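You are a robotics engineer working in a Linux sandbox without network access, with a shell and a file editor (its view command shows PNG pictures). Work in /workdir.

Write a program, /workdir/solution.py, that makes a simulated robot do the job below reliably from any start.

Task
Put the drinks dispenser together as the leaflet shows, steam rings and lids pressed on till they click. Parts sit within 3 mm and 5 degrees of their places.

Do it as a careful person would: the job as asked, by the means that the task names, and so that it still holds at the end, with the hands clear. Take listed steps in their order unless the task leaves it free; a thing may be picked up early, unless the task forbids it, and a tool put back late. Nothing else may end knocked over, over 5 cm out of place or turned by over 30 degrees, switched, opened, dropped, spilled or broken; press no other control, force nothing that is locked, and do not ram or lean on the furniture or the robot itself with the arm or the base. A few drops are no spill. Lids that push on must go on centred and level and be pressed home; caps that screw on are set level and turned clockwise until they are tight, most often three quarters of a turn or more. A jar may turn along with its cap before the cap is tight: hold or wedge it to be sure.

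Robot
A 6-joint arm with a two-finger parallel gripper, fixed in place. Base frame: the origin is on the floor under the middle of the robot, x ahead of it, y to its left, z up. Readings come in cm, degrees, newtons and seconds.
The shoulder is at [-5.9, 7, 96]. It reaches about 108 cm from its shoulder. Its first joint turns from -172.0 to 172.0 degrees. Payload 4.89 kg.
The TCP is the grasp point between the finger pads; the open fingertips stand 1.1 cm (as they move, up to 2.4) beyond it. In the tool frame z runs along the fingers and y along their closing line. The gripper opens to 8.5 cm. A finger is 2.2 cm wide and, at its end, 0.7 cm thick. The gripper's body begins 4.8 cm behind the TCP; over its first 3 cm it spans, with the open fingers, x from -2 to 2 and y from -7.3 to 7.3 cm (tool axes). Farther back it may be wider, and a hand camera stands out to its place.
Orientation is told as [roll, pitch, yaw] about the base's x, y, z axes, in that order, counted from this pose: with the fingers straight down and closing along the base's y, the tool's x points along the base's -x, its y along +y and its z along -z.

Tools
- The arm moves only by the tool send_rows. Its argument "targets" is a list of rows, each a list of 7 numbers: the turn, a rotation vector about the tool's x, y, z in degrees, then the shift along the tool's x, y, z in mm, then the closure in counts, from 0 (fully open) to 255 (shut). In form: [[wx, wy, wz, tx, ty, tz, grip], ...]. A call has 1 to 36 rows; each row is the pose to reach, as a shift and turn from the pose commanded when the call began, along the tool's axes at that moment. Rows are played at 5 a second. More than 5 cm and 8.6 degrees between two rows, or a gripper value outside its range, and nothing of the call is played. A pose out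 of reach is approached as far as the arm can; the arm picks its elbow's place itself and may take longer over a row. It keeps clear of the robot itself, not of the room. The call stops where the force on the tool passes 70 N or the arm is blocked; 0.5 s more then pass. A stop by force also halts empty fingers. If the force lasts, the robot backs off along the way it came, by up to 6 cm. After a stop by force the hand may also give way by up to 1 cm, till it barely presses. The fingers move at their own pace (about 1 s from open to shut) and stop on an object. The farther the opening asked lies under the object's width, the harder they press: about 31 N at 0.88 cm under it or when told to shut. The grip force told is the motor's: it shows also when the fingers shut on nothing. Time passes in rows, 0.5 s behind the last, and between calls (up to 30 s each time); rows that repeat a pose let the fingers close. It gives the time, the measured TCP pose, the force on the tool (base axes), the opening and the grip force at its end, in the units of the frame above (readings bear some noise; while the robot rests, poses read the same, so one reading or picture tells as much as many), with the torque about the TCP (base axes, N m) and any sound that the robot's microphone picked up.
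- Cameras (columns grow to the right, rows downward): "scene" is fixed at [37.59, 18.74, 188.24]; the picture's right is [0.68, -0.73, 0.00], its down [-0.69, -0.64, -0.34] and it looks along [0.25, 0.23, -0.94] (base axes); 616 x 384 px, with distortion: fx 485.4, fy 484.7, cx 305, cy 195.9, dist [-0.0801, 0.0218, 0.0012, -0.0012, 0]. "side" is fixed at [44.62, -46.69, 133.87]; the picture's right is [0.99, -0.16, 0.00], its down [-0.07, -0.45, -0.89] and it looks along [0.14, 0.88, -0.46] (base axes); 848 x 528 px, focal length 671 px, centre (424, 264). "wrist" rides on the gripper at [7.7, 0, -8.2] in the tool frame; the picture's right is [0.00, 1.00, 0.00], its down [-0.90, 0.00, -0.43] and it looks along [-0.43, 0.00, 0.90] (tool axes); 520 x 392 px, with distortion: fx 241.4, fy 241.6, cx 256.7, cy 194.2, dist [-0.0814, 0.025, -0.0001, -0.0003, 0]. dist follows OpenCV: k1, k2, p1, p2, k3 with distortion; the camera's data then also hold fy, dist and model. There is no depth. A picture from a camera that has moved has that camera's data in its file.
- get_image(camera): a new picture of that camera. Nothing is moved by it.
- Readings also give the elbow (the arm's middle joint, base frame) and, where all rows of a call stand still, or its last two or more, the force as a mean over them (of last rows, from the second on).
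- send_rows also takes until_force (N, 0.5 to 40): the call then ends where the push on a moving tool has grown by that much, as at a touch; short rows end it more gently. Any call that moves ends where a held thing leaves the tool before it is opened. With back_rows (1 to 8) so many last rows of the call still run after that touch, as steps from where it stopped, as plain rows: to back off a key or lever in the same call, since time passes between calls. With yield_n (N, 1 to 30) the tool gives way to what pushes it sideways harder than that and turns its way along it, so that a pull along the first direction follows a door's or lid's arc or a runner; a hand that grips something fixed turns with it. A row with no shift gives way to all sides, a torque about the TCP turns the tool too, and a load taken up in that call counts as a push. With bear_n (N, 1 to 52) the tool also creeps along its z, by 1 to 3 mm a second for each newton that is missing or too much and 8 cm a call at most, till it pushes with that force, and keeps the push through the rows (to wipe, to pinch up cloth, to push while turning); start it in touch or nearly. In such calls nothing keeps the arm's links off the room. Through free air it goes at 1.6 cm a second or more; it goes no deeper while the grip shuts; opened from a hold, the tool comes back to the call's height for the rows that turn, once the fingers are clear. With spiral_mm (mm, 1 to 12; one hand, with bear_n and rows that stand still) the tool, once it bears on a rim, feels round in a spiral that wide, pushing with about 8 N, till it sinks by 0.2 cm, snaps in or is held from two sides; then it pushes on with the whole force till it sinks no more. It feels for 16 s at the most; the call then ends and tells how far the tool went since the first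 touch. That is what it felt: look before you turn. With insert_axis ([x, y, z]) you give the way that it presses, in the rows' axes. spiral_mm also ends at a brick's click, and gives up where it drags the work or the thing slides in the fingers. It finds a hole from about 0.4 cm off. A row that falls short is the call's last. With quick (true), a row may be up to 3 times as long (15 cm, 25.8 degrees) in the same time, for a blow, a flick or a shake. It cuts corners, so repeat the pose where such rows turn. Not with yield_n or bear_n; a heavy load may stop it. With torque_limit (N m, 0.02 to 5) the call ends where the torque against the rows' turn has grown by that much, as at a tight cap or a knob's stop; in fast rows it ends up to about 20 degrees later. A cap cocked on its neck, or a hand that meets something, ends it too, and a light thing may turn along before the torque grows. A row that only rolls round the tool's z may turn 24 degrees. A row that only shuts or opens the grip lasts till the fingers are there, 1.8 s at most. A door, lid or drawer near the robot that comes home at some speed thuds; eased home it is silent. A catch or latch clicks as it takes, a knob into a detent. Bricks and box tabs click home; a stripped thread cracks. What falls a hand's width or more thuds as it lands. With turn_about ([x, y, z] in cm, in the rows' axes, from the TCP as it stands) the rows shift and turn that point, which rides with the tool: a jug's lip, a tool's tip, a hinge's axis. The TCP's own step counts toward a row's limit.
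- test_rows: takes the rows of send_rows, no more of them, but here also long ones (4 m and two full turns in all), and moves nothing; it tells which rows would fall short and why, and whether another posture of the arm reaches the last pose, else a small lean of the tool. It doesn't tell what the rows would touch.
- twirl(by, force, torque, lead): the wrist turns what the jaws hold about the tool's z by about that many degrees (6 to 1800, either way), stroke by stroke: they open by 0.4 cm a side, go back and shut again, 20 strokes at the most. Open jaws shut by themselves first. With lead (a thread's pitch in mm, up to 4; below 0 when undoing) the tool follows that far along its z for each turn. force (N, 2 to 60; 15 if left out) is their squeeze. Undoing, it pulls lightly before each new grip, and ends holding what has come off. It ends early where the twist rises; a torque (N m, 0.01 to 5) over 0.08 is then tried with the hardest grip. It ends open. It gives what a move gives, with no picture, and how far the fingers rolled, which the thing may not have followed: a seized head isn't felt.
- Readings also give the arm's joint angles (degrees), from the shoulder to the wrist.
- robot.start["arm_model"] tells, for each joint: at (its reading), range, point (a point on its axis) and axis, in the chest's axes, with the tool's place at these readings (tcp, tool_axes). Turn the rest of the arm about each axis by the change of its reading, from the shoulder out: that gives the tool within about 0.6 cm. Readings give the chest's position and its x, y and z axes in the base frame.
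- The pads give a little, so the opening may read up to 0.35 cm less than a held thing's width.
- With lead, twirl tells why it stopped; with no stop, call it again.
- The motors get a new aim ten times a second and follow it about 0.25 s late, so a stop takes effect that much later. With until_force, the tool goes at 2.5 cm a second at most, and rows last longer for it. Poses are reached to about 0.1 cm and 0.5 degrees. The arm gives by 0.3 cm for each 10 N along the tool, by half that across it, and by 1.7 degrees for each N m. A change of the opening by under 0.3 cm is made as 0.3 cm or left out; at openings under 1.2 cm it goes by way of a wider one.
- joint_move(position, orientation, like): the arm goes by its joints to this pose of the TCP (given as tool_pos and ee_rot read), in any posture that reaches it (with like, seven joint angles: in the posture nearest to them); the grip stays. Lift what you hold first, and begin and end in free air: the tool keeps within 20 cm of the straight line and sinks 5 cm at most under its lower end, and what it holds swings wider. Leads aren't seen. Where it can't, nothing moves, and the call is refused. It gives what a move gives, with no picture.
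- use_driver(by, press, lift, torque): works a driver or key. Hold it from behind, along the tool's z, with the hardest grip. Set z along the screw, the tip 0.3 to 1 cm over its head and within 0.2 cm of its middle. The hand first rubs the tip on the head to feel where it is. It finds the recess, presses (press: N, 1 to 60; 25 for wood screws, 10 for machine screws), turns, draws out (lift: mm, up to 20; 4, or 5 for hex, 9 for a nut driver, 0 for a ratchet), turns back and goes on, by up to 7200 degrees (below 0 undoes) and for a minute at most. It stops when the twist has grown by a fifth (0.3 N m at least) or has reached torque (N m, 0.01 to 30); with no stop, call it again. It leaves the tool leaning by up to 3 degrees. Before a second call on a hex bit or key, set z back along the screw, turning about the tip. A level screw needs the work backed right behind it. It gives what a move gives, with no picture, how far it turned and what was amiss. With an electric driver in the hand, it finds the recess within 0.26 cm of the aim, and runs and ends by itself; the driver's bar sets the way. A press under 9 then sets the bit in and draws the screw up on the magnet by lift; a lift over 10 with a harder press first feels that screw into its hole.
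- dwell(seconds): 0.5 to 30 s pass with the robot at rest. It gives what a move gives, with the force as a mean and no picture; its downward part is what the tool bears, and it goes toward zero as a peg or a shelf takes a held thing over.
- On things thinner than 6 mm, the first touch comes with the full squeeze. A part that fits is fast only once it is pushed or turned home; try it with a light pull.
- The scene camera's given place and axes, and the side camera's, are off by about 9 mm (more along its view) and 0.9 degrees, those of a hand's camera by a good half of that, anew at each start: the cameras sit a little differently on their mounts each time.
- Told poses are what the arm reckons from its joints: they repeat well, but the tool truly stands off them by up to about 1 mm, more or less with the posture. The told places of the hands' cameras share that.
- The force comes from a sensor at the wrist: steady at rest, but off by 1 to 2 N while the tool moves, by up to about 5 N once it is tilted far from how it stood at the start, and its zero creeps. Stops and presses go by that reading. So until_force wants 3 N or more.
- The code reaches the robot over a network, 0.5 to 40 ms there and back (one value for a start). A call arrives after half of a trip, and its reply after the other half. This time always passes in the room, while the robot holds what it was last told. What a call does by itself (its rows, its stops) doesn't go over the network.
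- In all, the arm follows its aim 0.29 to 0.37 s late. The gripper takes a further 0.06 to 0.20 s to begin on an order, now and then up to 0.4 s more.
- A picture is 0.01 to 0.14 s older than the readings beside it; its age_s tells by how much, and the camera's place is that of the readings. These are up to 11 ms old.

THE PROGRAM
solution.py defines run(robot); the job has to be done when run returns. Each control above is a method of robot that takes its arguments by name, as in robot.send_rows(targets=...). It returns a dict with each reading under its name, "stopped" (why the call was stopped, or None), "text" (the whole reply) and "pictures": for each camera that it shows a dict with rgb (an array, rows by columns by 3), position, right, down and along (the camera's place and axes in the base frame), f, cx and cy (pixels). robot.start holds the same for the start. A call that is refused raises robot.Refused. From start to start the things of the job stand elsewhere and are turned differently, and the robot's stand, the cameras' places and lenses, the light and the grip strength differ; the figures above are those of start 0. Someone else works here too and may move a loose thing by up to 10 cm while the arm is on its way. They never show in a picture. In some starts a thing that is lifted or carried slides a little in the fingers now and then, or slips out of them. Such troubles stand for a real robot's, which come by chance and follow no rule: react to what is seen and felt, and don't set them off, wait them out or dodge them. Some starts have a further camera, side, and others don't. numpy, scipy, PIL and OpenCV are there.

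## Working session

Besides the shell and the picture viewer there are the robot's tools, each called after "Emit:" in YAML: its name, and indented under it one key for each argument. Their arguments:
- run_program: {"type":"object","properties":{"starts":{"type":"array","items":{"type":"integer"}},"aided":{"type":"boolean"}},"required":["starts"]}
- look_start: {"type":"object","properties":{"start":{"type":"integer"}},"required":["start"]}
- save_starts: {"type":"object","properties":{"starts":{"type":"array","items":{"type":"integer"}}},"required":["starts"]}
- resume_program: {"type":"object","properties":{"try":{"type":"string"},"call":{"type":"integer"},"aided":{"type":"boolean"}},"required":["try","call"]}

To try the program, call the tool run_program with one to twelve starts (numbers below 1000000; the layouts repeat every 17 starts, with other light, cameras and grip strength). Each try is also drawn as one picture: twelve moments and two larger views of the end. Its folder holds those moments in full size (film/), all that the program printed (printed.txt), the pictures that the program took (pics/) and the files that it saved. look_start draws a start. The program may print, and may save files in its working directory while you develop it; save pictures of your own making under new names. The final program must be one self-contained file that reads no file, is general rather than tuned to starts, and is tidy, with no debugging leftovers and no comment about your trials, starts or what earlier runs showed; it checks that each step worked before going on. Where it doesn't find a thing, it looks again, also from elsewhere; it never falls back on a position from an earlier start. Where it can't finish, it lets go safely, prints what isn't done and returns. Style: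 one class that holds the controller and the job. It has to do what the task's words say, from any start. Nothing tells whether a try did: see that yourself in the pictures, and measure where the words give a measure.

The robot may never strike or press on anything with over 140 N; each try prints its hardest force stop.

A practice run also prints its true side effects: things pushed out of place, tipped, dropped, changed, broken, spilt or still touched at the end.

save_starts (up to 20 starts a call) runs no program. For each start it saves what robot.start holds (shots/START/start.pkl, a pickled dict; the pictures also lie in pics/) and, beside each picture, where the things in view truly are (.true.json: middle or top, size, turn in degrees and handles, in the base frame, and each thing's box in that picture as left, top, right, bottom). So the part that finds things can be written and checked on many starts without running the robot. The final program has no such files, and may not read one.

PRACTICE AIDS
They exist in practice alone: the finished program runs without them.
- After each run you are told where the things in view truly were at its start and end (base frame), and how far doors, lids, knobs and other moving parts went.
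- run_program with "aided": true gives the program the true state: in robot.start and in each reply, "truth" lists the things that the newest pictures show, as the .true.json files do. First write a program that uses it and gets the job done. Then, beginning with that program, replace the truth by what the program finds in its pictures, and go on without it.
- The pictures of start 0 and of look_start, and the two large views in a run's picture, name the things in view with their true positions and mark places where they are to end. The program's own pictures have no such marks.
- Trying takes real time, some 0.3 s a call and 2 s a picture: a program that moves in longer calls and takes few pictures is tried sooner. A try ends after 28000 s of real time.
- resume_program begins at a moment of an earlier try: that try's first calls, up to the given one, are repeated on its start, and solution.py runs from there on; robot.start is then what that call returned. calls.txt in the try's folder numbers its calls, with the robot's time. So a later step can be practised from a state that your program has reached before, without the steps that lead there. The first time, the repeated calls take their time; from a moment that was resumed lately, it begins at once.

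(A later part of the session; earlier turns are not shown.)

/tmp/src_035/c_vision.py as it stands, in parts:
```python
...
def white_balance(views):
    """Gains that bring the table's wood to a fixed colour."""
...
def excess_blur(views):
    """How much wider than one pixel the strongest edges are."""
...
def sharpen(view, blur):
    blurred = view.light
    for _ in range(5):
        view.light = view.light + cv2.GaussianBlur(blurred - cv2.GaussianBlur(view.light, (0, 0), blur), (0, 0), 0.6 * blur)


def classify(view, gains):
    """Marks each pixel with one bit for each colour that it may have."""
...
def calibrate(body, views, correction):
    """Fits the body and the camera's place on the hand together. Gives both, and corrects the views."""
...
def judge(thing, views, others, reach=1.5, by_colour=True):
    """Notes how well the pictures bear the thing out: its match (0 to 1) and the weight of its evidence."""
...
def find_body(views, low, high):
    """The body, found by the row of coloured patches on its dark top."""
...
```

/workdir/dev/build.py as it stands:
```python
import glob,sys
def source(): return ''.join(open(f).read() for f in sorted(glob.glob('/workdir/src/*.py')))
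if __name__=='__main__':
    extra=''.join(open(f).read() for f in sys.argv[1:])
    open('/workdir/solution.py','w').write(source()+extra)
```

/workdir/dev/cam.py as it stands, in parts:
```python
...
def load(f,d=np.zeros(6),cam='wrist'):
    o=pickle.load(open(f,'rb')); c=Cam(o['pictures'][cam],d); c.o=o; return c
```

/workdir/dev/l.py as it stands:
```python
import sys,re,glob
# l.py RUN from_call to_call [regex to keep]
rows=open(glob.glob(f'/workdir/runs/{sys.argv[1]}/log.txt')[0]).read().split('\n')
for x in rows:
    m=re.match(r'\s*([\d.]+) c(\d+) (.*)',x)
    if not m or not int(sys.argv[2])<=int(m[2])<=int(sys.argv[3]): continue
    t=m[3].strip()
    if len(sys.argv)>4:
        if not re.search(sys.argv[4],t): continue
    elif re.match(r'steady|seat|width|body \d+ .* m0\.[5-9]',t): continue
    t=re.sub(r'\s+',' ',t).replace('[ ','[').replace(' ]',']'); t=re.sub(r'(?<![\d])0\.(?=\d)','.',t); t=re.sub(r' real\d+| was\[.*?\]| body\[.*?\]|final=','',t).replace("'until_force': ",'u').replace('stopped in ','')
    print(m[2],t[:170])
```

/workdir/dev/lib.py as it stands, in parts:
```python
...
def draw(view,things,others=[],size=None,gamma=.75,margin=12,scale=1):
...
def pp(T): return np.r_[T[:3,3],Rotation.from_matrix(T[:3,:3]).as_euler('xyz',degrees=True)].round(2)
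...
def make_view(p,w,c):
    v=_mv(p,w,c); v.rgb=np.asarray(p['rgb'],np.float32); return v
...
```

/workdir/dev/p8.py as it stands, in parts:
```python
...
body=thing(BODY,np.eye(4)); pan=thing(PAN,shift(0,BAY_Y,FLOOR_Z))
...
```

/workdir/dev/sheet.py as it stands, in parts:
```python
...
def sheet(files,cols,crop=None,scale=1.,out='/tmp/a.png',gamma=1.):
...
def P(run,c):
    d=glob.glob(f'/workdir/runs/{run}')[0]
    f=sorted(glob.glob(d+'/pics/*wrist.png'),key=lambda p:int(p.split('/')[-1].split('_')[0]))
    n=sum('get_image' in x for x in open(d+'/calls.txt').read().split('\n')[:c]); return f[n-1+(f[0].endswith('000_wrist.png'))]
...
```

Emit:
run_program:
  starts: [211,216,217,218,219,220,221,222,223,224,225,226]
  aided: true

```text
start 211: the program ran to its end; ended at 966 s after 501 calls; force stops 0; side effects: none; picture: runs/035_start211/film.png
truly, at the start (base frame, cm): drinks dispenser body middle [58.5, 57.1, 81.9], turned -45.0 degrees; drip pan middle [85.4, 40.9, 75.7], turned -45.0 degrees; drip grid middle [77.2, 34.1, 75.5], turned -45.0 degrees; red nozzle middle [66.8, 45.8, 75.5], turned 150.0 degrees; mixing funnel middle [66.0, 35.6, 76.7], turned -45.0 degrees; orange canister middle [52.5, 76.9, 78.3], turned 130.0 degrees; powder stirrer middle [21.4, 88.1, 76.8], turned -114.0 degrees; red nozzle middle [88.7, 24.5, 75.6], turned 113.0 degrees; mixing funnel middle [72.4, 29.3, 76.7], turned -45.0 degrees; cocoa canister middle [41.7, 82.0, 78.3], turned -45.0 degrees; powder stirrer middle [33.8, 74.1, 77.8], turned -45.0 degrees; red nozzle middle [87.5, 33.1, 76.6], turned -45.0 degrees; mixing funnel middle [78.8, 22.9, 76.7], turned -45.0 degrees; tea canister middle [37.4, 90.6, 78.3], turned -36.0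 degrees; powder stirrer middle [39.6, 55.2, 76.8], turned 44.0 degrees; steam ring middle [61.2, 30.8, 75.7], turned -45.0 degrees
truly, at the end (base frame, cm): drinks dispenser body middle [58.5, 57.1, 81.9], turned -45.0 degrees; drip pan middle [53.5, 52.0, 75.9], turned -45.0 degrees; drip grid middle [55.1, 53.6, 76.5], turned 135.0 degrees; red nozzle middle [49.8, 59.5, 85.1], turned 91.0 degrees; mixing funnel middle [49.8, 59.6, 87.4], turned -17.0 degrees; orange canister middle [53.9, 63.4, 92.3], turned -45.0 degrees; powder stirrer middle [66.8, 54.3, 92.2], turned -138.0 degrees; red nozzle middle [60.9, 48.3, 85.1], turned 135.0 degrees; mixing funnel middle [55.4, 54.1, 87.4], turned -20.0 degrees; cocoa canister middle [59.3, 57.9, 92.3], turned -45.0 degrees; powder stirrer middle [61.3, 59.9, 92.2], turned -44.0 degrees; red nozzle middle [55.4, 54.1, 85.1], turned -21.0 degrees; mixing funnel middle [60.9, 48.2, 87.4], turned -15.0 degrees; tea canister middle [64.8, 52.4, 92.3], turned -45.0 degrees; powder stirrer middle [55.8, 65.4, 92.2], turned 133.0 degrees; steam ring middle [49.8, 59.6, 89.2], turned -16.0 degrees
The dispenser is assembled.
t966 real1263 cpu71 rss284

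start 216: the program ran to its end; ended at 1652 s after 767 calls; force stops 0; side effects: none; picture: runs/035_start216/film.png
truly, at the start (base frame, cm): drinks dispenser body middle [56.0, 46.2, 81.9], turned -46.0 degrees; drip pan middle [80.5, 28.8, 75.7], turned -44.0 degrees; drip grid middle [72.5, 21.8, 75.5], turned -44.0 degrees; red nozzle middle [69.1, 34.2, 76.6], turned -44.0 degrees; mixing funnel middle [61.3, 23.1, 76.7], turned -44.0 degrees; orange canister middle [44.5, 65.6, 78.3], turned -44.0 degrees; powder stirrer middle [17.6, 77.4, 76.8], turned 130.0 degrees; red nozzle middle [74.3, 11.8, 76.6], turned 8.0 degrees; mixing funnel middle [89.8, 15.8, 75.7], turned 9.0 degrees; cocoa canister middle [38.1, 72.0, 78.3], turned -44.0 degrees; powder stirrer middle [30.2, 64.0, 77.8], turned -44.0 degrees; red nozzle middle [88.0, 12.5, 75.2], turned 19.0 degrees; mixing funnel middle [74.8, 0.8, 75.7], turned 137.0 degrees; tea canister middle [31.6, 78.3, 78.3], turned -44.0 degrees; powder stirrer middle [36.6, 57.7, 77.8], turned -44.0 degrees; steam ring middle [56.6, 18.2, 75.7], turned -44.0 degrees
truly, at the end (base frame, cm): drinks dispenser body middle [56.0, 46.2, 81.9], turned -46.0 degrees; drip pan middle [80.5, 28.8, 75.7], turned -44.0 degrees; drip grid middle [72.5, 21.8, 75.5], turned -44.0 degrees; red nozzle middle [69.1, 34.2, 76.6], turned -44.0 degrees; mixing funnel middle [61.3, 23.1, 76.7], turned -44.0 degrees; orange canister middle [44.5, 65.6, 78.3], turned -44.0 degrees; powder stirrer middle [17.6, 77.4, 76.8], turned 130.0 degrees; red nozzle middle [74.3, 11.8, 76.6], turned 8.0 degrees; mixing funnel middle [89.8, 15.8, 75.7], turned 9.0 degrees; cocoa canister middle [38.1, 72.0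, 78.3], turned -44.0 degrees; powder stirrer middle [30.2, 64.0, 77.8], turned -44.0 degrees; red nozzle middle [88.0, 12.5, 75.2], turned 19.0 degrees; mixing funnel middle [74.8, 0.8, 75.7], turned 137.0 degrees; tea canister middle [31.6, 78.3, 78.3], turned -44.0 degrees; powder stirrer middle [36.6, 57.7, 77.8], turned -44.0 degrees; steam ring middle [56.6, 18.2, 75.7], turned -44.0 degrees
Not done: grey drip pan, grey drip grid, red nozzle, red nozzle, red nozzle, white funnel, white funnel, white funnel, blue steam ring, blue steam ring, blue steam ring, orange canister, brown canister, green canister, white stirrer, white stirrer, white stirrer, orange lid, brown lid, green lid
t1652 real2269 cpu628 rss310 0:no grip on the part; 0:part not found; 0:no grip on the part; 0:part not found; 0:no grip on the part; 0:part not found; 0:no grip on the part; 0:isn't where it was; 0:part not found; 0:isn't where it was; 0:isn't where it was; 0:part not found; 0:no grip on the part; 0:isn't where it was; 0:isn't where it was; 0:part not found

start 217: the program ran to its end; ended at 1118 s after 584 calls; force stops 0; side effects: none; picture: runs/035_start217/film.png
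truly, at the start (base frame, cm): drinks dispenser body middle [66.1, 49.5, 81.9], turned -50.0 degrees; drip pan middle [92.5, 33.8, 75.7], turned -45.0 degrees; drip grid middle [84.3, 27.0, 75.5], turned -45.0 degrees; red nozzle middle [83.1, 43.1, 76.6], turned 54.0 degrees; mixing funnel middle [73.1, 28.6, 76.7], turned -45.0 degrees; orange canister middle [55.2, 68.6, 78.3], turned -45.0 degrees; powder stirrer middle [29.2, 80.0, 76.8], turned 150.0 degrees; red nozzle middle [90.8, 9.8, 75.6], turned 155.0 degrees; mixing funnel middle [79.5, 22.2, 76.7], turned -45.0 degrees; cocoa canister middle [48.8, 75.0, 78.3], turned -45.0 degrees; powder stirrer middle [40.9, 67.0, 77.8], turned -45.0 degrees; red nozzle middle [87.0, 6.3, 75.6], turned 156.0 degrees; mixing funnel middle [103.2, 23.5, 75.7], turned -125.0 degrees; tea canister middle [42.4, 81.3, 78.3], turned -45.0 degrees; powder stirrer middle [44.6, 61.0, 77.8], turned 72.0 degrees; steam ring middle [68.3, 23.8, 75.7], turned -45.0 degrees
truly, at the end (base frame, cm): drinks dispenser body middle [66.1, 49.5, 81.9], turned -50.0 degrees; drip pan middle [60.6, 44.9, 75.9], turned -50.0 degrees; drip grid middle [62.3, 46.3, 76.5], turned -50.0 degrees; red nozzle middle [57.4, 52.6, 85.1], turned 56.0 degrees; mixing funnel middle [57.4, 52.6, 87.4], turned -22.0 degrees; orange canister middle [61.9, 56.1, 92.3], turned -50.0 degrees; powder stirrer middle [74.1, 46.1, 92.2], turned 120.0 degrees; red nozzle middle [62.6, 46.6, 85.1], turned -170.0 degrees; mixing funnel middle [62.6, 46.5, 87.4], turned -24.0 degrees; cocoa canister middle [66.9, 50.3, 92.3], turned -50.0 degrees; powder stirrer middle [69.0, 52.1, 92.2], turned -49.0 degrees; red nozzle middle [67.6, 40.7, 85.1], turned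 179.0 degrees; mixing funnel middle [67.7, 40.7, 87.4], turned -103.0 degrees; tea canister middle [72.0, 44.2, 92.3], turned -50.0 degrees; powder stirrer middle [64.0, 57.9, 92.2], turned 41.0 degrees; steam ring middle [57.4, 52.6, 89.2], turned -23.0 degrees
The dispenser is assembled.
t1118 real1573 cpu60 rss290 1:no hold on the part; 13:slipped out; 18:didn't go in

start 218: the program ran to its end; ended at 1162 s after 620 calls; force stops 0; side effects: none; picture: runs/035_start218/film.png
truly, at the start (base frame, cm): drinks dispenser body middle [57.6, 50.3, 81.9], turned -51.0 degrees; drip pan middle [81.9, 30.3, 75.7], turned -45.0 degrees; drip grid middle [73.7, 23.5, 75.5], turned -45.0 degrees; red nozzle middle [69.4, 38.7, 76.6], turned -120.0 degrees; mixing funnel middle [62.5, 25.0, 76.7], turned -45.0 degrees; orange canister middle [44.5, 65.1, 78.3], turned -45.0 degrees; powder stirrer middle [24.0, 80.0, 76.8], turned 141.0 degrees; red nozzle middle [89.8, 16.8, 75.6], turned -122.0 degrees; mixing funnel middle [68.9, 18.7, 76.7], turned -45.0 degrees; cocoa canister middle [38.2, 71.4, 78.3], turned -45.0 degrees; powder stirrer middle [28.2, 62.4, 77.8], turned -137.0 degrees; red nozzle middle [74.9, 11.1, 76.6], turned 48.0 degrees; mixing funnel middle [81.6, 8.6, 75.7], turned -107.0 degrees; tea canister middle [31.8, 77.8, 78.3], turned -45.0 degrees; powder stirrer middle [40.8, 36.8, 76.8], turned 64.0 degrees; steam ring middle [57.7, 20.2, 75.7], turned -45.0 degrees
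truly, at the end (base frame, cm): drinks dispenser body middle [57.6, 50.3, 81.9], turned -51.0 degrees; drip pan middle [52.1, 45.8, 75.9], turned -51.0 degrees; drip grid middle [53.8, 47.3, 76.5], turned -51.0 degrees; red nozzle middle [49.1, 53.6, 85.1], turned -97.0 degrees; mixing funnel middle [49.1, 53.6, 87.4], turned -21.0 degrees; orange canister middle [53.6, 57.1, 92.3], turned -51.0 degrees; powder stirrer middle [65.5, 46.8, 92.2], turned 130.0 degrees; red nozzle middle [59.0, 41.3, 85.1], turned -74.0 degrees; mixing funnel middle [54.2, 47.4, 87.4], turned -20.0 degrees; cocoa canister middle [58.5, 51.1, 92.3], turned -51.0 degrees; powder stirrer middle [60.7, 52.9, 92.2], turned -131.0 degrees; red nozzle middle [54.2, 47.5, 85.1], turned 65.0 degrees; mixing funnel middle [59.0, 41.3, 87.4], turned -54.0 degrees; tea canister middle [63.3, 45.0, 92.3], turned -51.0 degrees; powder stirrer middle [55.7, 58.8, 92.2], turned 40.0 degrees; steam ring middle [49.1, 53.6, 89.2], turned -10.0 degrees
The dispenser is assembled.
t1162 real1589 cpu74 rss277 7:slipped out; 10:slipped out; 18:slipped out

start 219: the program ran to its end; ended at 1183 s after 601 calls; force stops 0; side effects: none; picture: runs/035_start219/film.png
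truly, at the start (base frame, cm): drinks dispenser body middle [69.6, 61.1, 81.9], turned 153.0 degrees; drip pan middle [92.5, 40.9, 75.7], turned -45.0 degrees; drip grid middle [84.3, 34.1, 75.5], turned -45.0 degrees; red nozzle middle [81.2, 46.5, 76.6], turned -45.0 degrees; mixing funnel middle [73.1, 35.6, 76.7], turned -45.0 degrees; orange canister middle [55.2, 75.7, 78.3], turned -45.0 degrees; powder stirrer middle [30.5, 87.3, 76.8], turned -12.0 degrees; red nozzle middle [84.9, 42.8, 76.6], turned -45.0 degrees; mixing funnel middle [79.5, 29.3, 76.7], turned -45.0 degrees; cocoa canister middle [48.8, 82.0, 78.3], turned -45.0 degrees; powder stirrer middle [40.9, 74.1, 77.8], turned -45.0 degrees; red nozzle middle [100.5, 28.1, 75.6], turned 141.0 degrees; mixing funnel middle [94.7, 21.8, 75.7], turned 87.0 degrees; tea canister middle [42.4, 88.4, 78.3], turned -45.0 degrees; powder stirrer middle [36.8, 59.3, 77.8], turned -121.0 degrees; steam ring middle [68.3, 30.8, 75.7], turned -45.0 degrees
truly, at the end (base frame, cm): drinks dispenser body middle [63.3, 55.1, 81.9], turned -117.0 degrees; drip pan middle [57.0, 58.4, 75.9], turned -117.0 degrees; drip grid middle [59.0, 57.4, 76.5], turned -117.0 degrees; red nozzle middle [62.8, 64.1, 85.1], turned -28.0 degrees; mixing funnel middle [62.8, 64.2, 87.4], turned -65.0 degrees; orange canister middle [67.8, 61.5, 92.3], turned -117.0 degrees; powder stirrer middle [63.2, 46.3, 92.2], turned -19.0 degrees; red nozzle middle [59.3, 57.1, 85.1], turned -24.0 degrees; mixing funnel middle [59.3, 57.1, 87.4], turned 17.0 degrees; cocoa canister middle [64.2, 54.6, 92.3], turned -117.0 degrees; powder stirrer middle [70.2, 60.2, 92.2], turned -27.0 degrees; red nozzle middle [55.7, 50.2, 85.1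], turned 151.0 degrees; mixing funnel middle [55.7, 50.2, 87.4], turned 102.0 degrees; tea canister middle [60.7, 47.6, 92.3], turned -118.0 degrees; powder stirrer middle [66.6, 53.3, 92.2], turned -117.0 degrees; steam ring middle [62.8, 64.2, 89.2], turned -45.0 degrees
The dispenser is assembled.
t1183 real1571 cpu69 rss271 1:slipped out; 8:slipped out; 9:slipped out

start 220: the program ran to its end; ended at 1093 s after 574 calls; force stops 0; side effects: none; picture: runs/035_start220/film.png
truly, at the start (base frame, cm): drinks dispenser body middle [65.6, 43.0, 81.9], turned -45.0 degrees; drip pan middle [92.5, 26.7, 75.7], turned -45.0 degrees; drip grid middle [84.3, 19.9, 75.5], turned -45.0 degrees; red nozzle middle [81.3, 39.1, 75.2], turned -140.0 degrees; mixing funnel middle [73.1, 21.5, 76.7], turned -45.0 degrees; orange canister middle [55.2, 61.5, 78.3], turned -45.0 degrees; powder stirrer middle [32.7, 67.0, 77.8], turned -147.0 degrees; red nozzle middle [96.0, 8.6, 75.6], turned 66.0 degrees; mixing funnel middle [79.5, 15.1, 76.7], turned -45.0 degrees; cocoa canister middle [48.8, 67.9, 78.3], turned -45.0 degrees; powder stirrer middle [40.9, 60.0, 77.8], turned -45.0 degrees; red nozzle middle [103.4, 16.8, 75.6], turned 46.0 degrees; mixing funnel middle [85.8, 8.8, 76.7], turned -45.0 degrees; tea canister middle [42.4, 74.2, 78.3], turned -45.0 degrees; powder stirrer middle [44.6, 47.0, 77.8], turned -111.0 degrees; steam ring middle [68.3, 16.7, 75.7], turned -45.0 degrees
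truly, at the end (base frame, cm): drinks dispenser body middle [65.6, 43.0, 81.9], turned -45.0 degrees; drip pan middle [60.6, 37.9, 75.9], turned -45.0 degrees; drip grid middle [62.3, 39.5, 76.5], turned 135.0 degrees; red nozzle middle [56.9, 45.2, 85.1], turned 60.0 degrees; mixing funnel middle [56.9, 45.2, 87.4], turned -27.0 degrees; orange canister middle [61.0, 49.3, 92.3], turned -45.0 degrees; powder stirrer middle [73.9, 40.3, 92.2], turned 135.0 degrees; red nozzle middle [62.4, 39.7, 85.1], turned 91.0 degrees; mixing funnel middle [62.4, 39.7, 87.4], turned -20.0 degrees; cocoa canister middle [66.4, 43.7, 92.3], turned -45.0 degrees; powder stirrer middle [68.4, 45.6, 92.2], turned -45.0 degrees; red nozzle middle [67.9, 34.3, 85.1], turned 60.0 degrees; mixing funnel middle [67.8, 34.3, 87.4], turned -26.0 degrees; tea canister middle [71.9, 38.3, 92.3], turned -45.0 degrees; powder stirrer middle [62.9, 51.3, 92.2], turned -136.0 degrees; steam ring middle [56.9, 45.2, 89.2], turned -11.0 degrees
The dispenser is assembled.
t1093 real1476 cpu79 rss300

start 221: the program ran to its end; ended at 1090 s after 571 calls; force stops 0; side effects: none; picture: runs/035_start221/film.png
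truly, at the start (base frame, cm): drinks dispenser body middle [66.8, 50.3, 81.9], turned -38.0 degrees; drip pan middle [92.5, 33.8, 75.7], turned -45.0 degrees; drip grid middle [84.3, 27.0, 75.5], turned -45.0 degrees; red nozzle middle [81.2, 39.5, 76.6], turned -45.0 degrees; mixing funnel middle [73.1, 28.6, 76.7], turned -45.0 degrees; orange canister middle [55.2, 68.6, 78.3], turned -45.0 degrees; powder stirrer middle [31.9, 80.8, 76.8], turned -39.0 degrees; red nozzle middle [84.9, 35.8, 76.6], turned -45.0 degrees; mixing funnel middle [79.5, 22.2, 76.7], turned -45.0 degrees; cocoa canister middle [48.8, 75.0, 78.3], turned -45.0 degrees; powder stirrer middle [40.9, 67.0, 77.8], turned -45.0 degrees; red nozzle middle [86.9, 7.4, 75.6], turned 99.0 degrees; mixing funnel middle [90.6, 11.6, 76.3], turned -129.0 degrees; tea canister middle [42.4, 81.3, 78.3], turned -45.0 degrees; powder stirrer middle [48.9, 48.3, 76.0], turned -132.0 degrees; steam ring middle [68.3, 23.8, 75.7], turned -45.0 degrees
truly, at the end (base frame, cm): drinks dispenser body middle [66.8, 50.3, 81.9], turned -38.0 degrees; drip pan middle [62.4, 44.7, 75.9], turned -38.0 degrees; drip grid middle [63.7, 46.5, 76.5], turned -38.0 degrees; red nozzle middle [57.8, 51.5, 85.1], turned -24.0 degrees; mixing funnel middle [57.8, 51.4, 87.4], turned -49.0 degrees; orange canister middle [61.3, 56.0, 92.3], turned -38.0 degrees; powder stirrer middle [75.2, 48.7, 92.2], turned -125.0 degrees; red nozzle middle [64.0, 46.8, 85.1], turned -30.0 degrees; mixing funnel middle [64.0, 46.7, 87.4], turned -26.0 degrees; cocoa canister middle [67.5, 51.3, 92.3], turned -38.0 degrees; powder stirrer middle [69.2, 53.6, 92.2], turned -34.0 degrees; red nozzle middle [70.1, 42.0, 85.1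], turned 124.0 degrees; mixing funnel middle [70.1, 41.9, 87.4], turned -80.0 degrees; tea canister middle [73.6, 46.4, 92.3], turned -38.0 degrees; powder stirrer middle [63.0, 58.2, 92.2], turned -37.0 degrees; steam ring middle [57.8, 51.4, 89.2], turned -27.0 degrees
The dispenser is assembled.
t1090 real1507 cpu73 rss277 8:no hold on the part; 15:slipped out

start 222: the program ran to its end; ended at 1073 s after 548 calls; force stops 0; side effects: none; picture: runs/035_start222/film.png
truly, at the start (base frame, cm): drinks dispenser body middle [60.2, 57.6, 81.9], turned -43.0 degrees; drip pan middle [85.4, 40.9, 75.7], turned -45.0 degrees; drip grid middle [77.2, 34.1, 75.5], turned -45.0 degrees; red nozzle middle [74.1, 46.5, 76.6], turned -45.0 degrees; mixing funnel middle [66.0, 35.6, 76.7], turned -45.0 degrees; orange canister middle [48.1, 75.7, 78.3], turned -45.0 degrees; powder stirrer middle [28.9, 79.6, 77.8], turned 57.0 degrees; red nozzle middle [94.1, 25.3, 75.2], turned 54.0 degrees; mixing funnel middle [72.4, 29.3, 76.7], turned -45.0 degrees; cocoa canister middle [41.7, 82.0, 78.3], turned -45.0 degrees; powder stirrer middle [33.8, 74.1, 77.8], turned -45.0 degrees; red nozzle middle [95.7, 31.5, 75.6], turned 90.0 degrees; mixing funnel middle [84.3, 17.8, 75.7], turned -18.0 degrees; tea canister middle [35.4, 88.4, 78.3], turned -45.0 degrees; powder stirrer middle [42.9, 66.2, 77.8], turned -111.0 degrees; steam ring middle [61.2, 30.8, 75.7], turned -45.0 degrees
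truly, at the end (base frame, cm): drinks dispenser body middle [60.2, 57.6, 81.9], turned -43.0 degrees; drip pan middle [55.3, 52.3, 75.9], turned -43.0 degrees; drip grid middle [56.9, 53.9, 76.5], turned 137.0 degrees; red nozzle middle [51.3, 59.6, 85.1], turned -27.0 degrees; mixing funnel middle [51.2, 59.5, 87.4], turned -21.0 degrees; orange canister middle [55.2, 63.7, 92.3], turned -43.0 degrees; powder stirrer middle [68.5, 55.1, 92.2], turned 46.0 degrees; red nozzle middle [62.8, 48.9, 85.1], turned 47.0 degrees; mixing funnel middle [57.1, 54.4, 87.4], turned -25.0 degrees; cocoa canister middle [61.0, 58.4, 92.3], turned -43.0 degrees; powder stirrer middle [62.9, 60.5, 92.2], turned -34.0 degrees; red nozzle middle [57.1, 54.4, 85.1], turned 124.0 degrees; mixing funnel middle [62.7, 48.8, 87.4], turned 42.0 degrees; tea canister middle [66.7, 53.0, 92.3], turned -43.0 degrees; powder stirrer middle [57.1, 65.7, 92.2], turned -134.0 degrees; steam ring middle [51.2, 59.5, 89.2], turned -19.0 degrees
The dispenser is assembled.
t1072 real1451 cpu65 rss284 1:didn't go in

start 223: the program ran to its end; ended at 1365 s after 673 calls; force stops 0; side effects: none; picture: runs/035_start223/film.png
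truly, at the start (base frame, cm): drinks dispenser body middle [67.4, 56.0, 81.9], turned 54.0 degrees; drip pan middle [89.0, 37.3, 75.7], turned -45.0 degrees; drip grid middle [80.8, 30.5, 75.5], turned -45.0 degrees; red nozzle middle [76.5, 45.5, 76.6], turned -62.0 degrees; mixing funnel middle [69.6, 32.1, 76.7], turned -45.0 degrees; orange canister middle [51.2, 72.7, 78.3], turned -46.0 degrees; powder stirrer middle [28.5, 79.7, 77.8], turned 109.0 degrees; red nozzle middle [68.2, 22.6, 76.6], turned 141.0 degrees; mixing funnel middle [75.9, 25.7, 76.7], turned -45.0 degrees; cocoa canister middle [45.0, 79.1, 78.3], turned -46.0 degrees; powder stirrer middle [36.9, 71.4, 77.8], turned -46.0 degrees; red nozzle middle [90.9, 19.4, 75.6], turned -22.0 degrees; mixing funnel middle [96.7, 22.8, 75.7], turned -28.0 degrees; tea canister middle [38.7, 85.6, 78.3], turned -46.0 degrees; powder stirrer middle [40.0, 61.8, 77.8], turned 155.0 degrees; steam ring middle [64.8, 27.3, 75.7], turned -45.0 degrees
truly, at the end (base frame, cm): drinks dispenser body middle [67.4, 56.0, 81.9], turned 54.0 degrees; drip pan middle [73.2, 51.7, 75.9], turned 54.0 degrees; drip grid middle [71.4, 53.1, 76.5], turned 54.0 degrees; red nozzle middle [66.5, 47.0, 85.1], turned -40.0 degrees; mixing funnel middle [66.6, 46.9, 87.4], turned 20.0 degrees; orange canister middle [62.0, 50.3, 92.3], turned 54.0 degrees; powder stirrer middle [68.9, 64.7, 92.2], turned 54.0 degrees; red nozzle middle [71.1, 53.3, 85.1], turned 158.0 degrees; mixing funnel middle [71.1, 53.2, 87.4], turned -27.0 degrees; cocoa canister middle [66.6, 56.7, 92.3], turned 54.0 degrees; powder stirrer middle [64.3, 58.4, 92.2], turned -36.0 degrees; red nozzle middle [75.7, 59.8, 85.1], turned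 5.0 degrees; mixing funnel middle [75.6, 59.8, 87.4], turned -42.0 degrees; tea canister middle [71.1, 63.0, 92.3], turned 54.0 degrees; powder stirrer middle [59.7, 52.0, 92.2], turned 145.0 degrees; steam ring middle [66.6, 46.9, 89.2], turned 21.0 degrees
The dispenser is assembled.
t1365 real1966 cpu149 rss268 0:isn't where it was; 8:didn't go in; 17:slipped out; 18:slipped out

start 224: the program ran to its end; ended at 1084 s after 569 calls; force stops 0; side effects: none; picture: runs/035_start224/film.png
truly, at the start (base frame, cm): drinks dispenser body middle [56.3, 42.5, 81.9], turned -131.0 degrees; drip pan middle [81.9, 30.3, 75.7], turned -45.0 degrees; drip grid middle [73.7, 23.5, 75.5], turned -45.0 degrees; red nozzle middle [70.7, 38.6, 76.6], turned -36.0 degrees; mixing funnel middle [62.5, 25.0, 76.7], turned -45.0 degrees; orange canister middle [50.4, 65.5, 78.3], turned 80.0 degrees; powder stirrer middle [27.1, 78.1, 77.8], turned -141.0 degrees; red nozzle middle [74.2, 32.2, 76.6], turned -45.0 degrees; mixing funnel middle [89.4, 16.6, 76.2], turned 121.0 degrees; cocoa canister middle [37.9, 70.2, 78.3], turned -48.0 degrees; powder stirrer middle [29.5, 62.7, 77.8], turned -48.0 degrees; red nozzle middle [84.0, 22.5, 76.6], turned -45.0 degrees; mixing funnel middle [80.9, 6.8, 75.7], turned -83.0 degrees; tea canister middle [38.6, 85.4, 77.3], turned -135.0 degrees; powder stirrer middle [41.0, 56.2, 77.8], turned 121.0 degrees; steam ring middle [57.7, 20.2, 75.7], turned -45.0 degrees
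truly, at the end (base frame, cm): drinks dispenser body middle [56.0, 45.7, 81.9], turned -115.0 degrees; drip pan middle [49.5, 48.7, 75.9], turned -115.0 degrees; drip grid middle [51.6, 47.7, 76.5], turned 65.0 degrees; red nozzle middle [55.2, 54.6, 85.1], turned -22.0 degrees; mixing funnel middle [55.2, 54.6, 87.4], turned 22.0 degrees; orange canister middle [60.3, 52.3, 92.3], turned -115.0 degrees; powder stirrer middle [59.5, 44.1, 92.2], turned 154.0 degrees; red nozzle middle [52.0, 47.6, 85.1], turned -18.0 degrees; mixing funnel middle [52.0, 47.6, 87.4], turned 144.0 degrees; cocoa canister middle [57.0, 45.3, 92.3], turned -115.0 degrees; powder stirrer middle [62.8, 51.1, 92.2], turned -116.0 degrees; red nozzle middle [48.6, 40.5, 85.1], turned -16.0 degrees; mixing funnel middle [48.6, 40.5, 87.4], turned -44.0 degrees; tea canister middle [53.8, 38.2, 92.3], turned -115.0 degrees; powder stirrer middle [56.3, 36.9, 92.2], turned 64.0 degrees; steam ring middle [55.2, 54.6, 89.2], turned -8.0 degrees
The dispenser is assembled.
t1084 real1347 cpu67 rss272 0:no hold on the part

start 225: the program ran to its end; ended at 1213 s after 612 calls; force stops 0; side effects: none; picture: runs/035_start225/film.png
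truly, at the start (base frame, cm): drinks dispenser body middle [61.7, 53.6, 81.9], turned -133.0 degrees; drip pan middle [92.5, 40.9, 75.7], turned -45.0 degrees; drip grid middle [84.3, 34.1, 75.5], turned -45.0 degrees; red nozzle middle [72.2, 47.3, 75.2], turned -133.0 degrees; mixing funnel middle [73.1, 35.6, 76.7], turned -45.0 degrees; orange canister middle [55.2, 75.0, 78.3], turned -45.0 degrees; powder stirrer middle [24.8, 85.6, 75.3], turned -119.0 degrees; red nozzle middle [104.8, 30.2, 75.2], turned -99.0 degrees; mixing funnel middle [79.5, 29.3, 76.7], turned -45.0 degrees; cocoa canister middle [48.8, 81.3, 78.3], turned -45.0 degrees; powder stirrer middle [38.5, 72.1, 77.8], turned -139.0 degrees; red nozzle middle [97.6, 24.2, 75.6], turned 90.0 degrees; mixing funnel middle [85.8, 22.9, 76.7], turned -45.0 degrees; tea canister middle [45.2, 93.7, 78.3], turned -150.0 degrees; powder stirrer middle [47.3, 67.1, 77.8], turned -45.0 degrees; steam ring middle [68.3, 30.8, 75.7], turned -45.0 degrees
truly, at the end (base frame, cm): drinks dispenser body middle [64.7, 53.8, 81.9], turned -117.0 degrees; drip pan middle [58.3, 57.1, 75.9], turned -117.0 degrees; drip grid middle [60.3, 56.0, 76.5], turned 63.0 degrees; red nozzle middle [64.2, 62.8, 85.1], turned 93.0 degrees; mixing funnel middle [64.2, 62.9, 87.4], turned -140.0 degrees; orange canister middle [69.2, 60.2, 92.3], turned -117.0 degrees; powder stirrer middle [64.6, 45.1, 92.2], turned -26.0 degrees; red nozzle middle [57.0, 48.9, 85.1], turned -87.0 degrees; mixing funnel middle [60.8, 55.9, 87.4], turned 9.0 degrees; cocoa canister middle [65.6, 53.3, 92.3], turned -117.0 degrees; powder stirrer middle [68.0, 52.1, 92.2], turned 154.0 degrees; red nozzle middle [60.7, 55.9,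 85.1], turned 107.0 degrees; mixing funnel middle [57.1, 48.8, 87.4], turned -14.0 degrees; tea canister middle [62.1, 46.4, 92.3], turned -117.0 degrees; powder stirrer middle [71.7, 58.9, 92.2], turned -26.0 degrees; steam ring middle [64.2, 62.9, 89.2], turned -28.0 degrees
The dispenser is assembled.
t1213 real1543 cpu92 rss270

start 226: the program ran to its end; ended at 978 s after 499 calls; force stops 0; side effects: none; picture: runs/035_start226/film.png
truly, at the start (base frame, cm): drinks dispenser body middle [57.2, 41.6, 81.9], turned 139.0 degrees; drip pan middle [81.9, 23.2, 75.7], turned -45.0 degrees; drip grid middle [73.7, 16.4, 75.5], turned -45.0 degrees; red nozzle middle [70.6, 28.8, 76.6], turned -45.0 degrees; mixing funnel middle [62.5, 18.0, 76.7], turned -45.0 degrees; orange canister middle [45.0, 58.1, 78.3], turned -45.0 degrees; powder stirrer middle [24.8, 74.6, 76.8], turned -149.0 degrees; red nozzle middle [83.4, 3.9, 75.6], turned -60.0 degrees; mixing funnel middle [68.9, 11.6, 76.7], turned -45.0 degrees; cocoa canister middle [38.7, 64.5, 78.3], turned -45.0 degrees; powder stirrer middle [30.7, 56.6, 77.8], turned -45.0 degrees; red nozzle middle [89.9, 6.5, 75.2], turned 23.0 degrees; mixing funnel middle [75.2, 5.2, 76.7], turned -45.0 degrees; tea canister middle [32.3, 70.9, 78.3], turned -45.0 degrees; powder stirrer middle [37.1, 50.2, 77.8], turned -45.0 degrees; steam ring middle [75.0, -6.1, 74.7], turned 70.0 degrees
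truly, at the end (base frame, cm): drinks dispenser body middle [54.2, 38.6, 81.9], turned 139.0 degrees; drip pan middle [58.9, 44.0, 75.9], turned 139.0 degrees; drip grid middle [57.4, 42.3, 76.5], turned 139.0 degrees; mixing funnel middle [63.1, 37.0, 87.4], turned -16.0 degrees; orange canister middle [59.4, 32.8, 92.3], turned 139.0 degrees; powder stirrer middle [45.8, 40.7, 92.2], turned 139.0 degrees; red nozzle middle [57.2, 42.1, 85.1], turned -28.0 degrees; mixing funnel middle [57.3, 42.1, 87.4], turned -7.0 degrees; cocoa canister middle [53.5, 37.8, 92.3], turned 139.0 degrees; powder stirrer middle [51.7, 35.7, 92.2], turned -41.0 degrees; red nozzle middle [51.2, 47.2, 85.1], turned -27.0 degrees; mixing funnel middle [51.1, 47.3, 87.4], turned 3.0 degrees; tea canister middle [47.6, 42.9, 92.3], turned 140.0 degrees; powder stirrer middle [57.6, 30.7, 92.2], turned -41.0 degrees; steam ring middle [51.1, 47.3, 89.2], turned 161.0 degrees; orange canister lid middle [57.6, 30.7, 96.3], turned 139.0 degrees
The dispenser is assembled.
t978 real1277 cpu60 rss270
```

```bash
cd /workdir/dev; head -1 ../runs/035_start216/log.txt; python l.py 035_start216 38 200 | head -50; python - <<'EOF'
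from sheet import *
sheet([P('035_start216',c) for c in (4,6,8,14,16,18)],3,gamma=.8)
EOF
```

```text
 177.9 c86 stock True [ 0.63 -0.98  1.68 -0.29 -0.28 -0.22] body:0.64 leaflet:0.44t61 board:0.00 board:0.00 canister:0.44 canister:0.43 lid:0.45 ring:0.46 ring:0.47 nozzle:0.45 nozzle:0.45t77 pan:0.56 grid:0.53 funnel:0.66 funnel:0.57 funnel:0.45 stirrer:0.52 stirrer:0.51 canister:0.26t98 lid:0.38 lid:0.29 ring:0.30 nozzle:0.26t152 stirrer:0.32
86 stock True [.63 -.98 1.68 -.29 -.28 -.22] body:.64 leaflet:.44t61 board:.00 board:.00 canister:.44 canister:.43 lid:.45 ring:.46 ring:.47 nozzle:.45 nozzle:.45t77 pan:.56
86 body in reach True
86 body in reach True
86 == step 0 drip pan
90 neighbour nozzle [0. 0. 0.] m.00 true[1.42 -.22 .84]
90 neighbour nozzle [0. 0. 0.] m.00 true[1.31 -.55 .42]
90 neighbour funnel [0. 0. 0.] m.00 true[1.4 -.22 .39]
90 neighbour nozzle [0. 0. 0.] m.00 true[1.21 .53 -.4]
90 refit pan v2 m.41 e2.2 g.43 tilt1 [.26 .17 -.65] true[1. -.44 1.5] #2
90 located pan m.56 [80.61 30.15 72.97] tilt4
90 !! no grip on the part
94 body 2 [.26 -.12 -.03 -.13] m.31 e2.7
104 body 7 [.22 -.09 0. -.12] m.26 e.5
104 body 7 [-.04 -.1 -.01 .06] m.20 e-4.0
108 body 2 [.02 -.08 -.01 .02] m.15 e-4.7
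118 body 7 [-.01 -.05 -.02 -.09] m.18 e-6.3
118 body 7 [.05 -.05 -.04 -.36] m.22 e-2.3
118 look_over 0 0
118 == step 0 drip pan
122 neighbour nozzle [-11.7 -.52 .55] m.56 true[-.68 -.73 1.27]
122 neighbour funnel [0. 0. 0.] m.00 true[1.37 -.53 .43]
122 refit pan v2 m.34 e1.1 g.30 tilt4 [-.17 .17 .32] #4
130 refit pan v6 m.30 e1.0 g.27 tilt1 [.06 -.06 .14] #6
130 !! part not found
134 body 2 [.16 -.62 -.02 -.08] m.41 e7.2
138 body 2 [-.56 -.07 -.01 -.02] m.44 e8.4
138 look_over 0 0
138 == step 0 drip pan
166 neighbour nozzle [0. 0. 0.] m.00 true[-.68 -.73 1.27]
166 neighbour nozzle [-.06 1.23 -1.25] m.53 true[1.28 -.71 .86]
166 refit pan v2 m.33 e1.2 g.35 tilt1 [.01 .21 -.38] true[1.26 -.56 1.22] #8
174 refit pan v6 m.27 e.9 g.27 tilt1 [-.16 .04 .44] true[1.43 -.39 .41] #10
174 located pan m.29 [79.26 28.78 74.18] tilt1 true[1.24 .02 1.52]
174 !! no grip on the part
178 body 2 [.01 -.05 -.01 -.01] m.15 e-4.2
188 body 7 [.15 .2 -.03 -.14] m.19 e-5.2
188 body 7 [-.37 .15 -.02 .13] m.30 e4.4
192 body 2 [.02 .08 -0. -.04] m.12 e-6.1
```

View /tmp/a.png

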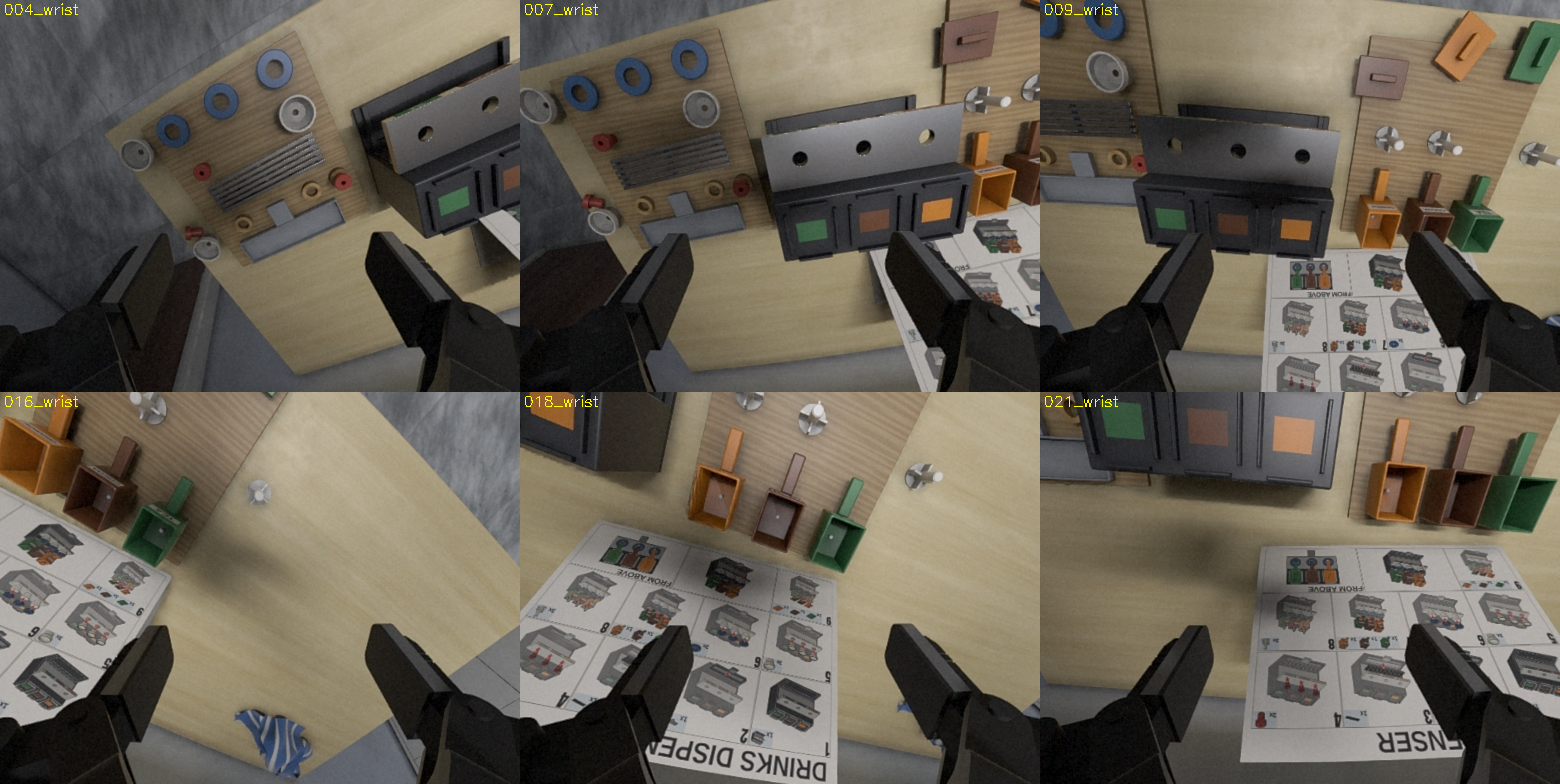

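```bash
cd /workdir/dev; cat > w25.py <<'EOF'
from lib import *
def raw(run,first,count):
    d=glob.glob(f'/workdir/runs/{run}')[0]; out=[]
    for f in sorted(glob.glob(d+'/pics/*wrist.png'),key=lambda p:int(p.split('/')[-1].split('_')[0]))[1+first:1+first+count]:
        p=json.load(open(f[:-3]+'json')); p['rgb']=cv2.imread(f)[:,:,::-1]; out.append((p,8.5))
    return out
def dev(pictures,corr,g):
    V=[make_view(p,w,corr) for p,w in pictures]
    if not g: g+=[white_balance(V),excess_blur(V)]
    for v in V: classify(v,g[0]); sharpen(v,g[1])
    return V
if __name__=='__main__':
    run=sys.argv[1]; P=raw(run,0,19); g=[]; s=pickle.load(open(f'/workdir/runs/{run}/state0.pkl','rb'))
    print(np.array([p['position'] for p,_ in P]).round(0).T)
    n=next((i for i,(p,_) in enumerate(P) if abs(p['position'][2]-P[0][0]['position'][2])>.5),12); print(n)
    pictures,close=P[:n],P[n:n+7]; corr=np.eye(4)
    V=dev(pictures,corr,g); c=np.array([60,45,76.]); body=find_body(V,c-(65,65,0),c+(65,65,25)); print(g,pp(body.pose),body.match)
    b,cc=calibrate(body,V,corr); print(pp(b.pose),pp(cc),judge(b,V,[]).match); body.colour='dark grey'
    for S in (close,close+pictures,close+pictures,close+pictures,close+pictures):
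        V=dev(S,corr,g); b,corr=calibrate(body,V,corr); body.pose=b.pose; print(pp(b.pose),pp(corr),[round(judge(b,[v],[]).match,2) for v in V])
    sheet([draw(v,[body]) for v in V[:6]],3)
EOF
python w25.py 035_start216; cd ../runs; grep -h " stock " 03*/log.txt | grep -o "\[[^]]*\]" | tr -d '[]' | awk '{for(i=1;i<=6;i++){s[i]+=$i*$i; if($i*$i>m[i])m[i]=$i*$i}} END{for(i=1;i<=6;i++) printf "%.2f/%.2f ", sqrt(s[i]/NR), sqrt(m[i]); print NR}'
```

```text
[[ 60.  58.  51.  41.  28.  14.  17.  37.  54.  68.  77.  80.  69.  58.  40.  52.  37.  50.  57.]
 [  2.  16.  30.  41.  49.  54.  73.  68.  57.  41.  22.   2.  40.  27.  33.  43.  52.  54.  61.]
 [115. 115. 115. 115. 115. 115. 115. 115. 115. 115. 115. 115. 109. 105. 105. 114. 105. 112. 109.]]
12
[array([4.15, 4.36, 4.53]), np.float32(0.268192)] [ 54.81  45.66  75.06  -0.     0.   -45.89] 0.6413455779182576
[ 55.91  46.12  74.81  -0.04   0.01 -46.21] [-0.49  1.    0.55  0.09 -0.05  0.4 ] 0.6377033063666756
[ 54.5   45.64  73.29   0.01   0.02 -46.23] [ 0.   -0.64  0.4   0.06  0.03  0.46] [np.float64(0.07), np.float64(0.24), np.float64(0.69), np.float64(0.26), np.float64(0.12), np.float64(0.1), np.float64(0.22)]
[ 54.42  45.98  73.44   0.02   0.02 -45.57] [ 0.57 -0.94  1.39 -0.4  -0.2  -0.24] [np.float64(0.12), np.float64(0.21), np.float64(0.23), np.float64(0.57), np.float64(0.13), np.float64(0.16), np.float64(0.18), np.float64(0.1), np.float64(0.34), np.float64(0.49), np.float64(0.51), np.float64(0.39), np.float64(0.13), np.float64(0.0), np.float64(0.31), np.float64(0.38), np.float64(0.38), np.float64(0.5), np.float64(0.0)]
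[ 54.44  46.    73.16   0.03  -0.   -45.59] [ 0.63 -0.98  1.67 -0.3  -0.27 -0.22] [np.float64(0.11), np.float64(0.15), np.float64(0.3), np.float64(0.54), np.float64(0.09), np.float64(0.17), np.float64(0.12), np.float64(0.1), np.float64(0.34), np.float64(0.48), np.float64(0.53), np.float64(0.39), np.float64(0.15), np.float64(0.0), np.float64(0.3), np.float64(0.39), np.float64(0.33), np.float64(0.43), np.float64(0.0)]
[ 54.45  45.99  73.08   0.04  -0.03 -45.58] [ 0.63 -1.    1.75 -0.29 -0.3  -0.21] [np.float64(0.1), np.float64(0.14), np.float64(0.34), np.float64(0.53), np.float64(0.09), np.float64(0.16), np.float64(0.13), np.float64(0.1), np.float64(0.34), np.float64(0.49), np.float64(0.53), np.float64(0.39), np.float64(0.15), np.float64(0.0), np.float64(0.3), np.float64(0.39), np.float64(0.32), np.float64(0.4), np.float64(0.0)]
[ 54.46  45.99  73.06   0.05  -0.05 -45.58] [ 0.64 -1.02  1.78 -0.31 -0.32 -0.2 ] [np.float64(0.11), np.float64(0.14), np.float64(0.35), np.float64(0.52), np.float64(0.1), np.float64(0.16), np.float64(0.12), np.float64(0.1), np.float64(0.35), np.float64(0.48), np.float64(0.53), np.float64(0.39), np.float64(0.15), np.float64(0.0), np.float64(0.31), np.float64(0.41), np.float64(0.31), np.float64(0.37), np.float64(0.0)]
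0.29/0.77 0.31/0.98 0.63/1.87 0.32/0.76 0.28/0.89 0.34/1.07 58
```

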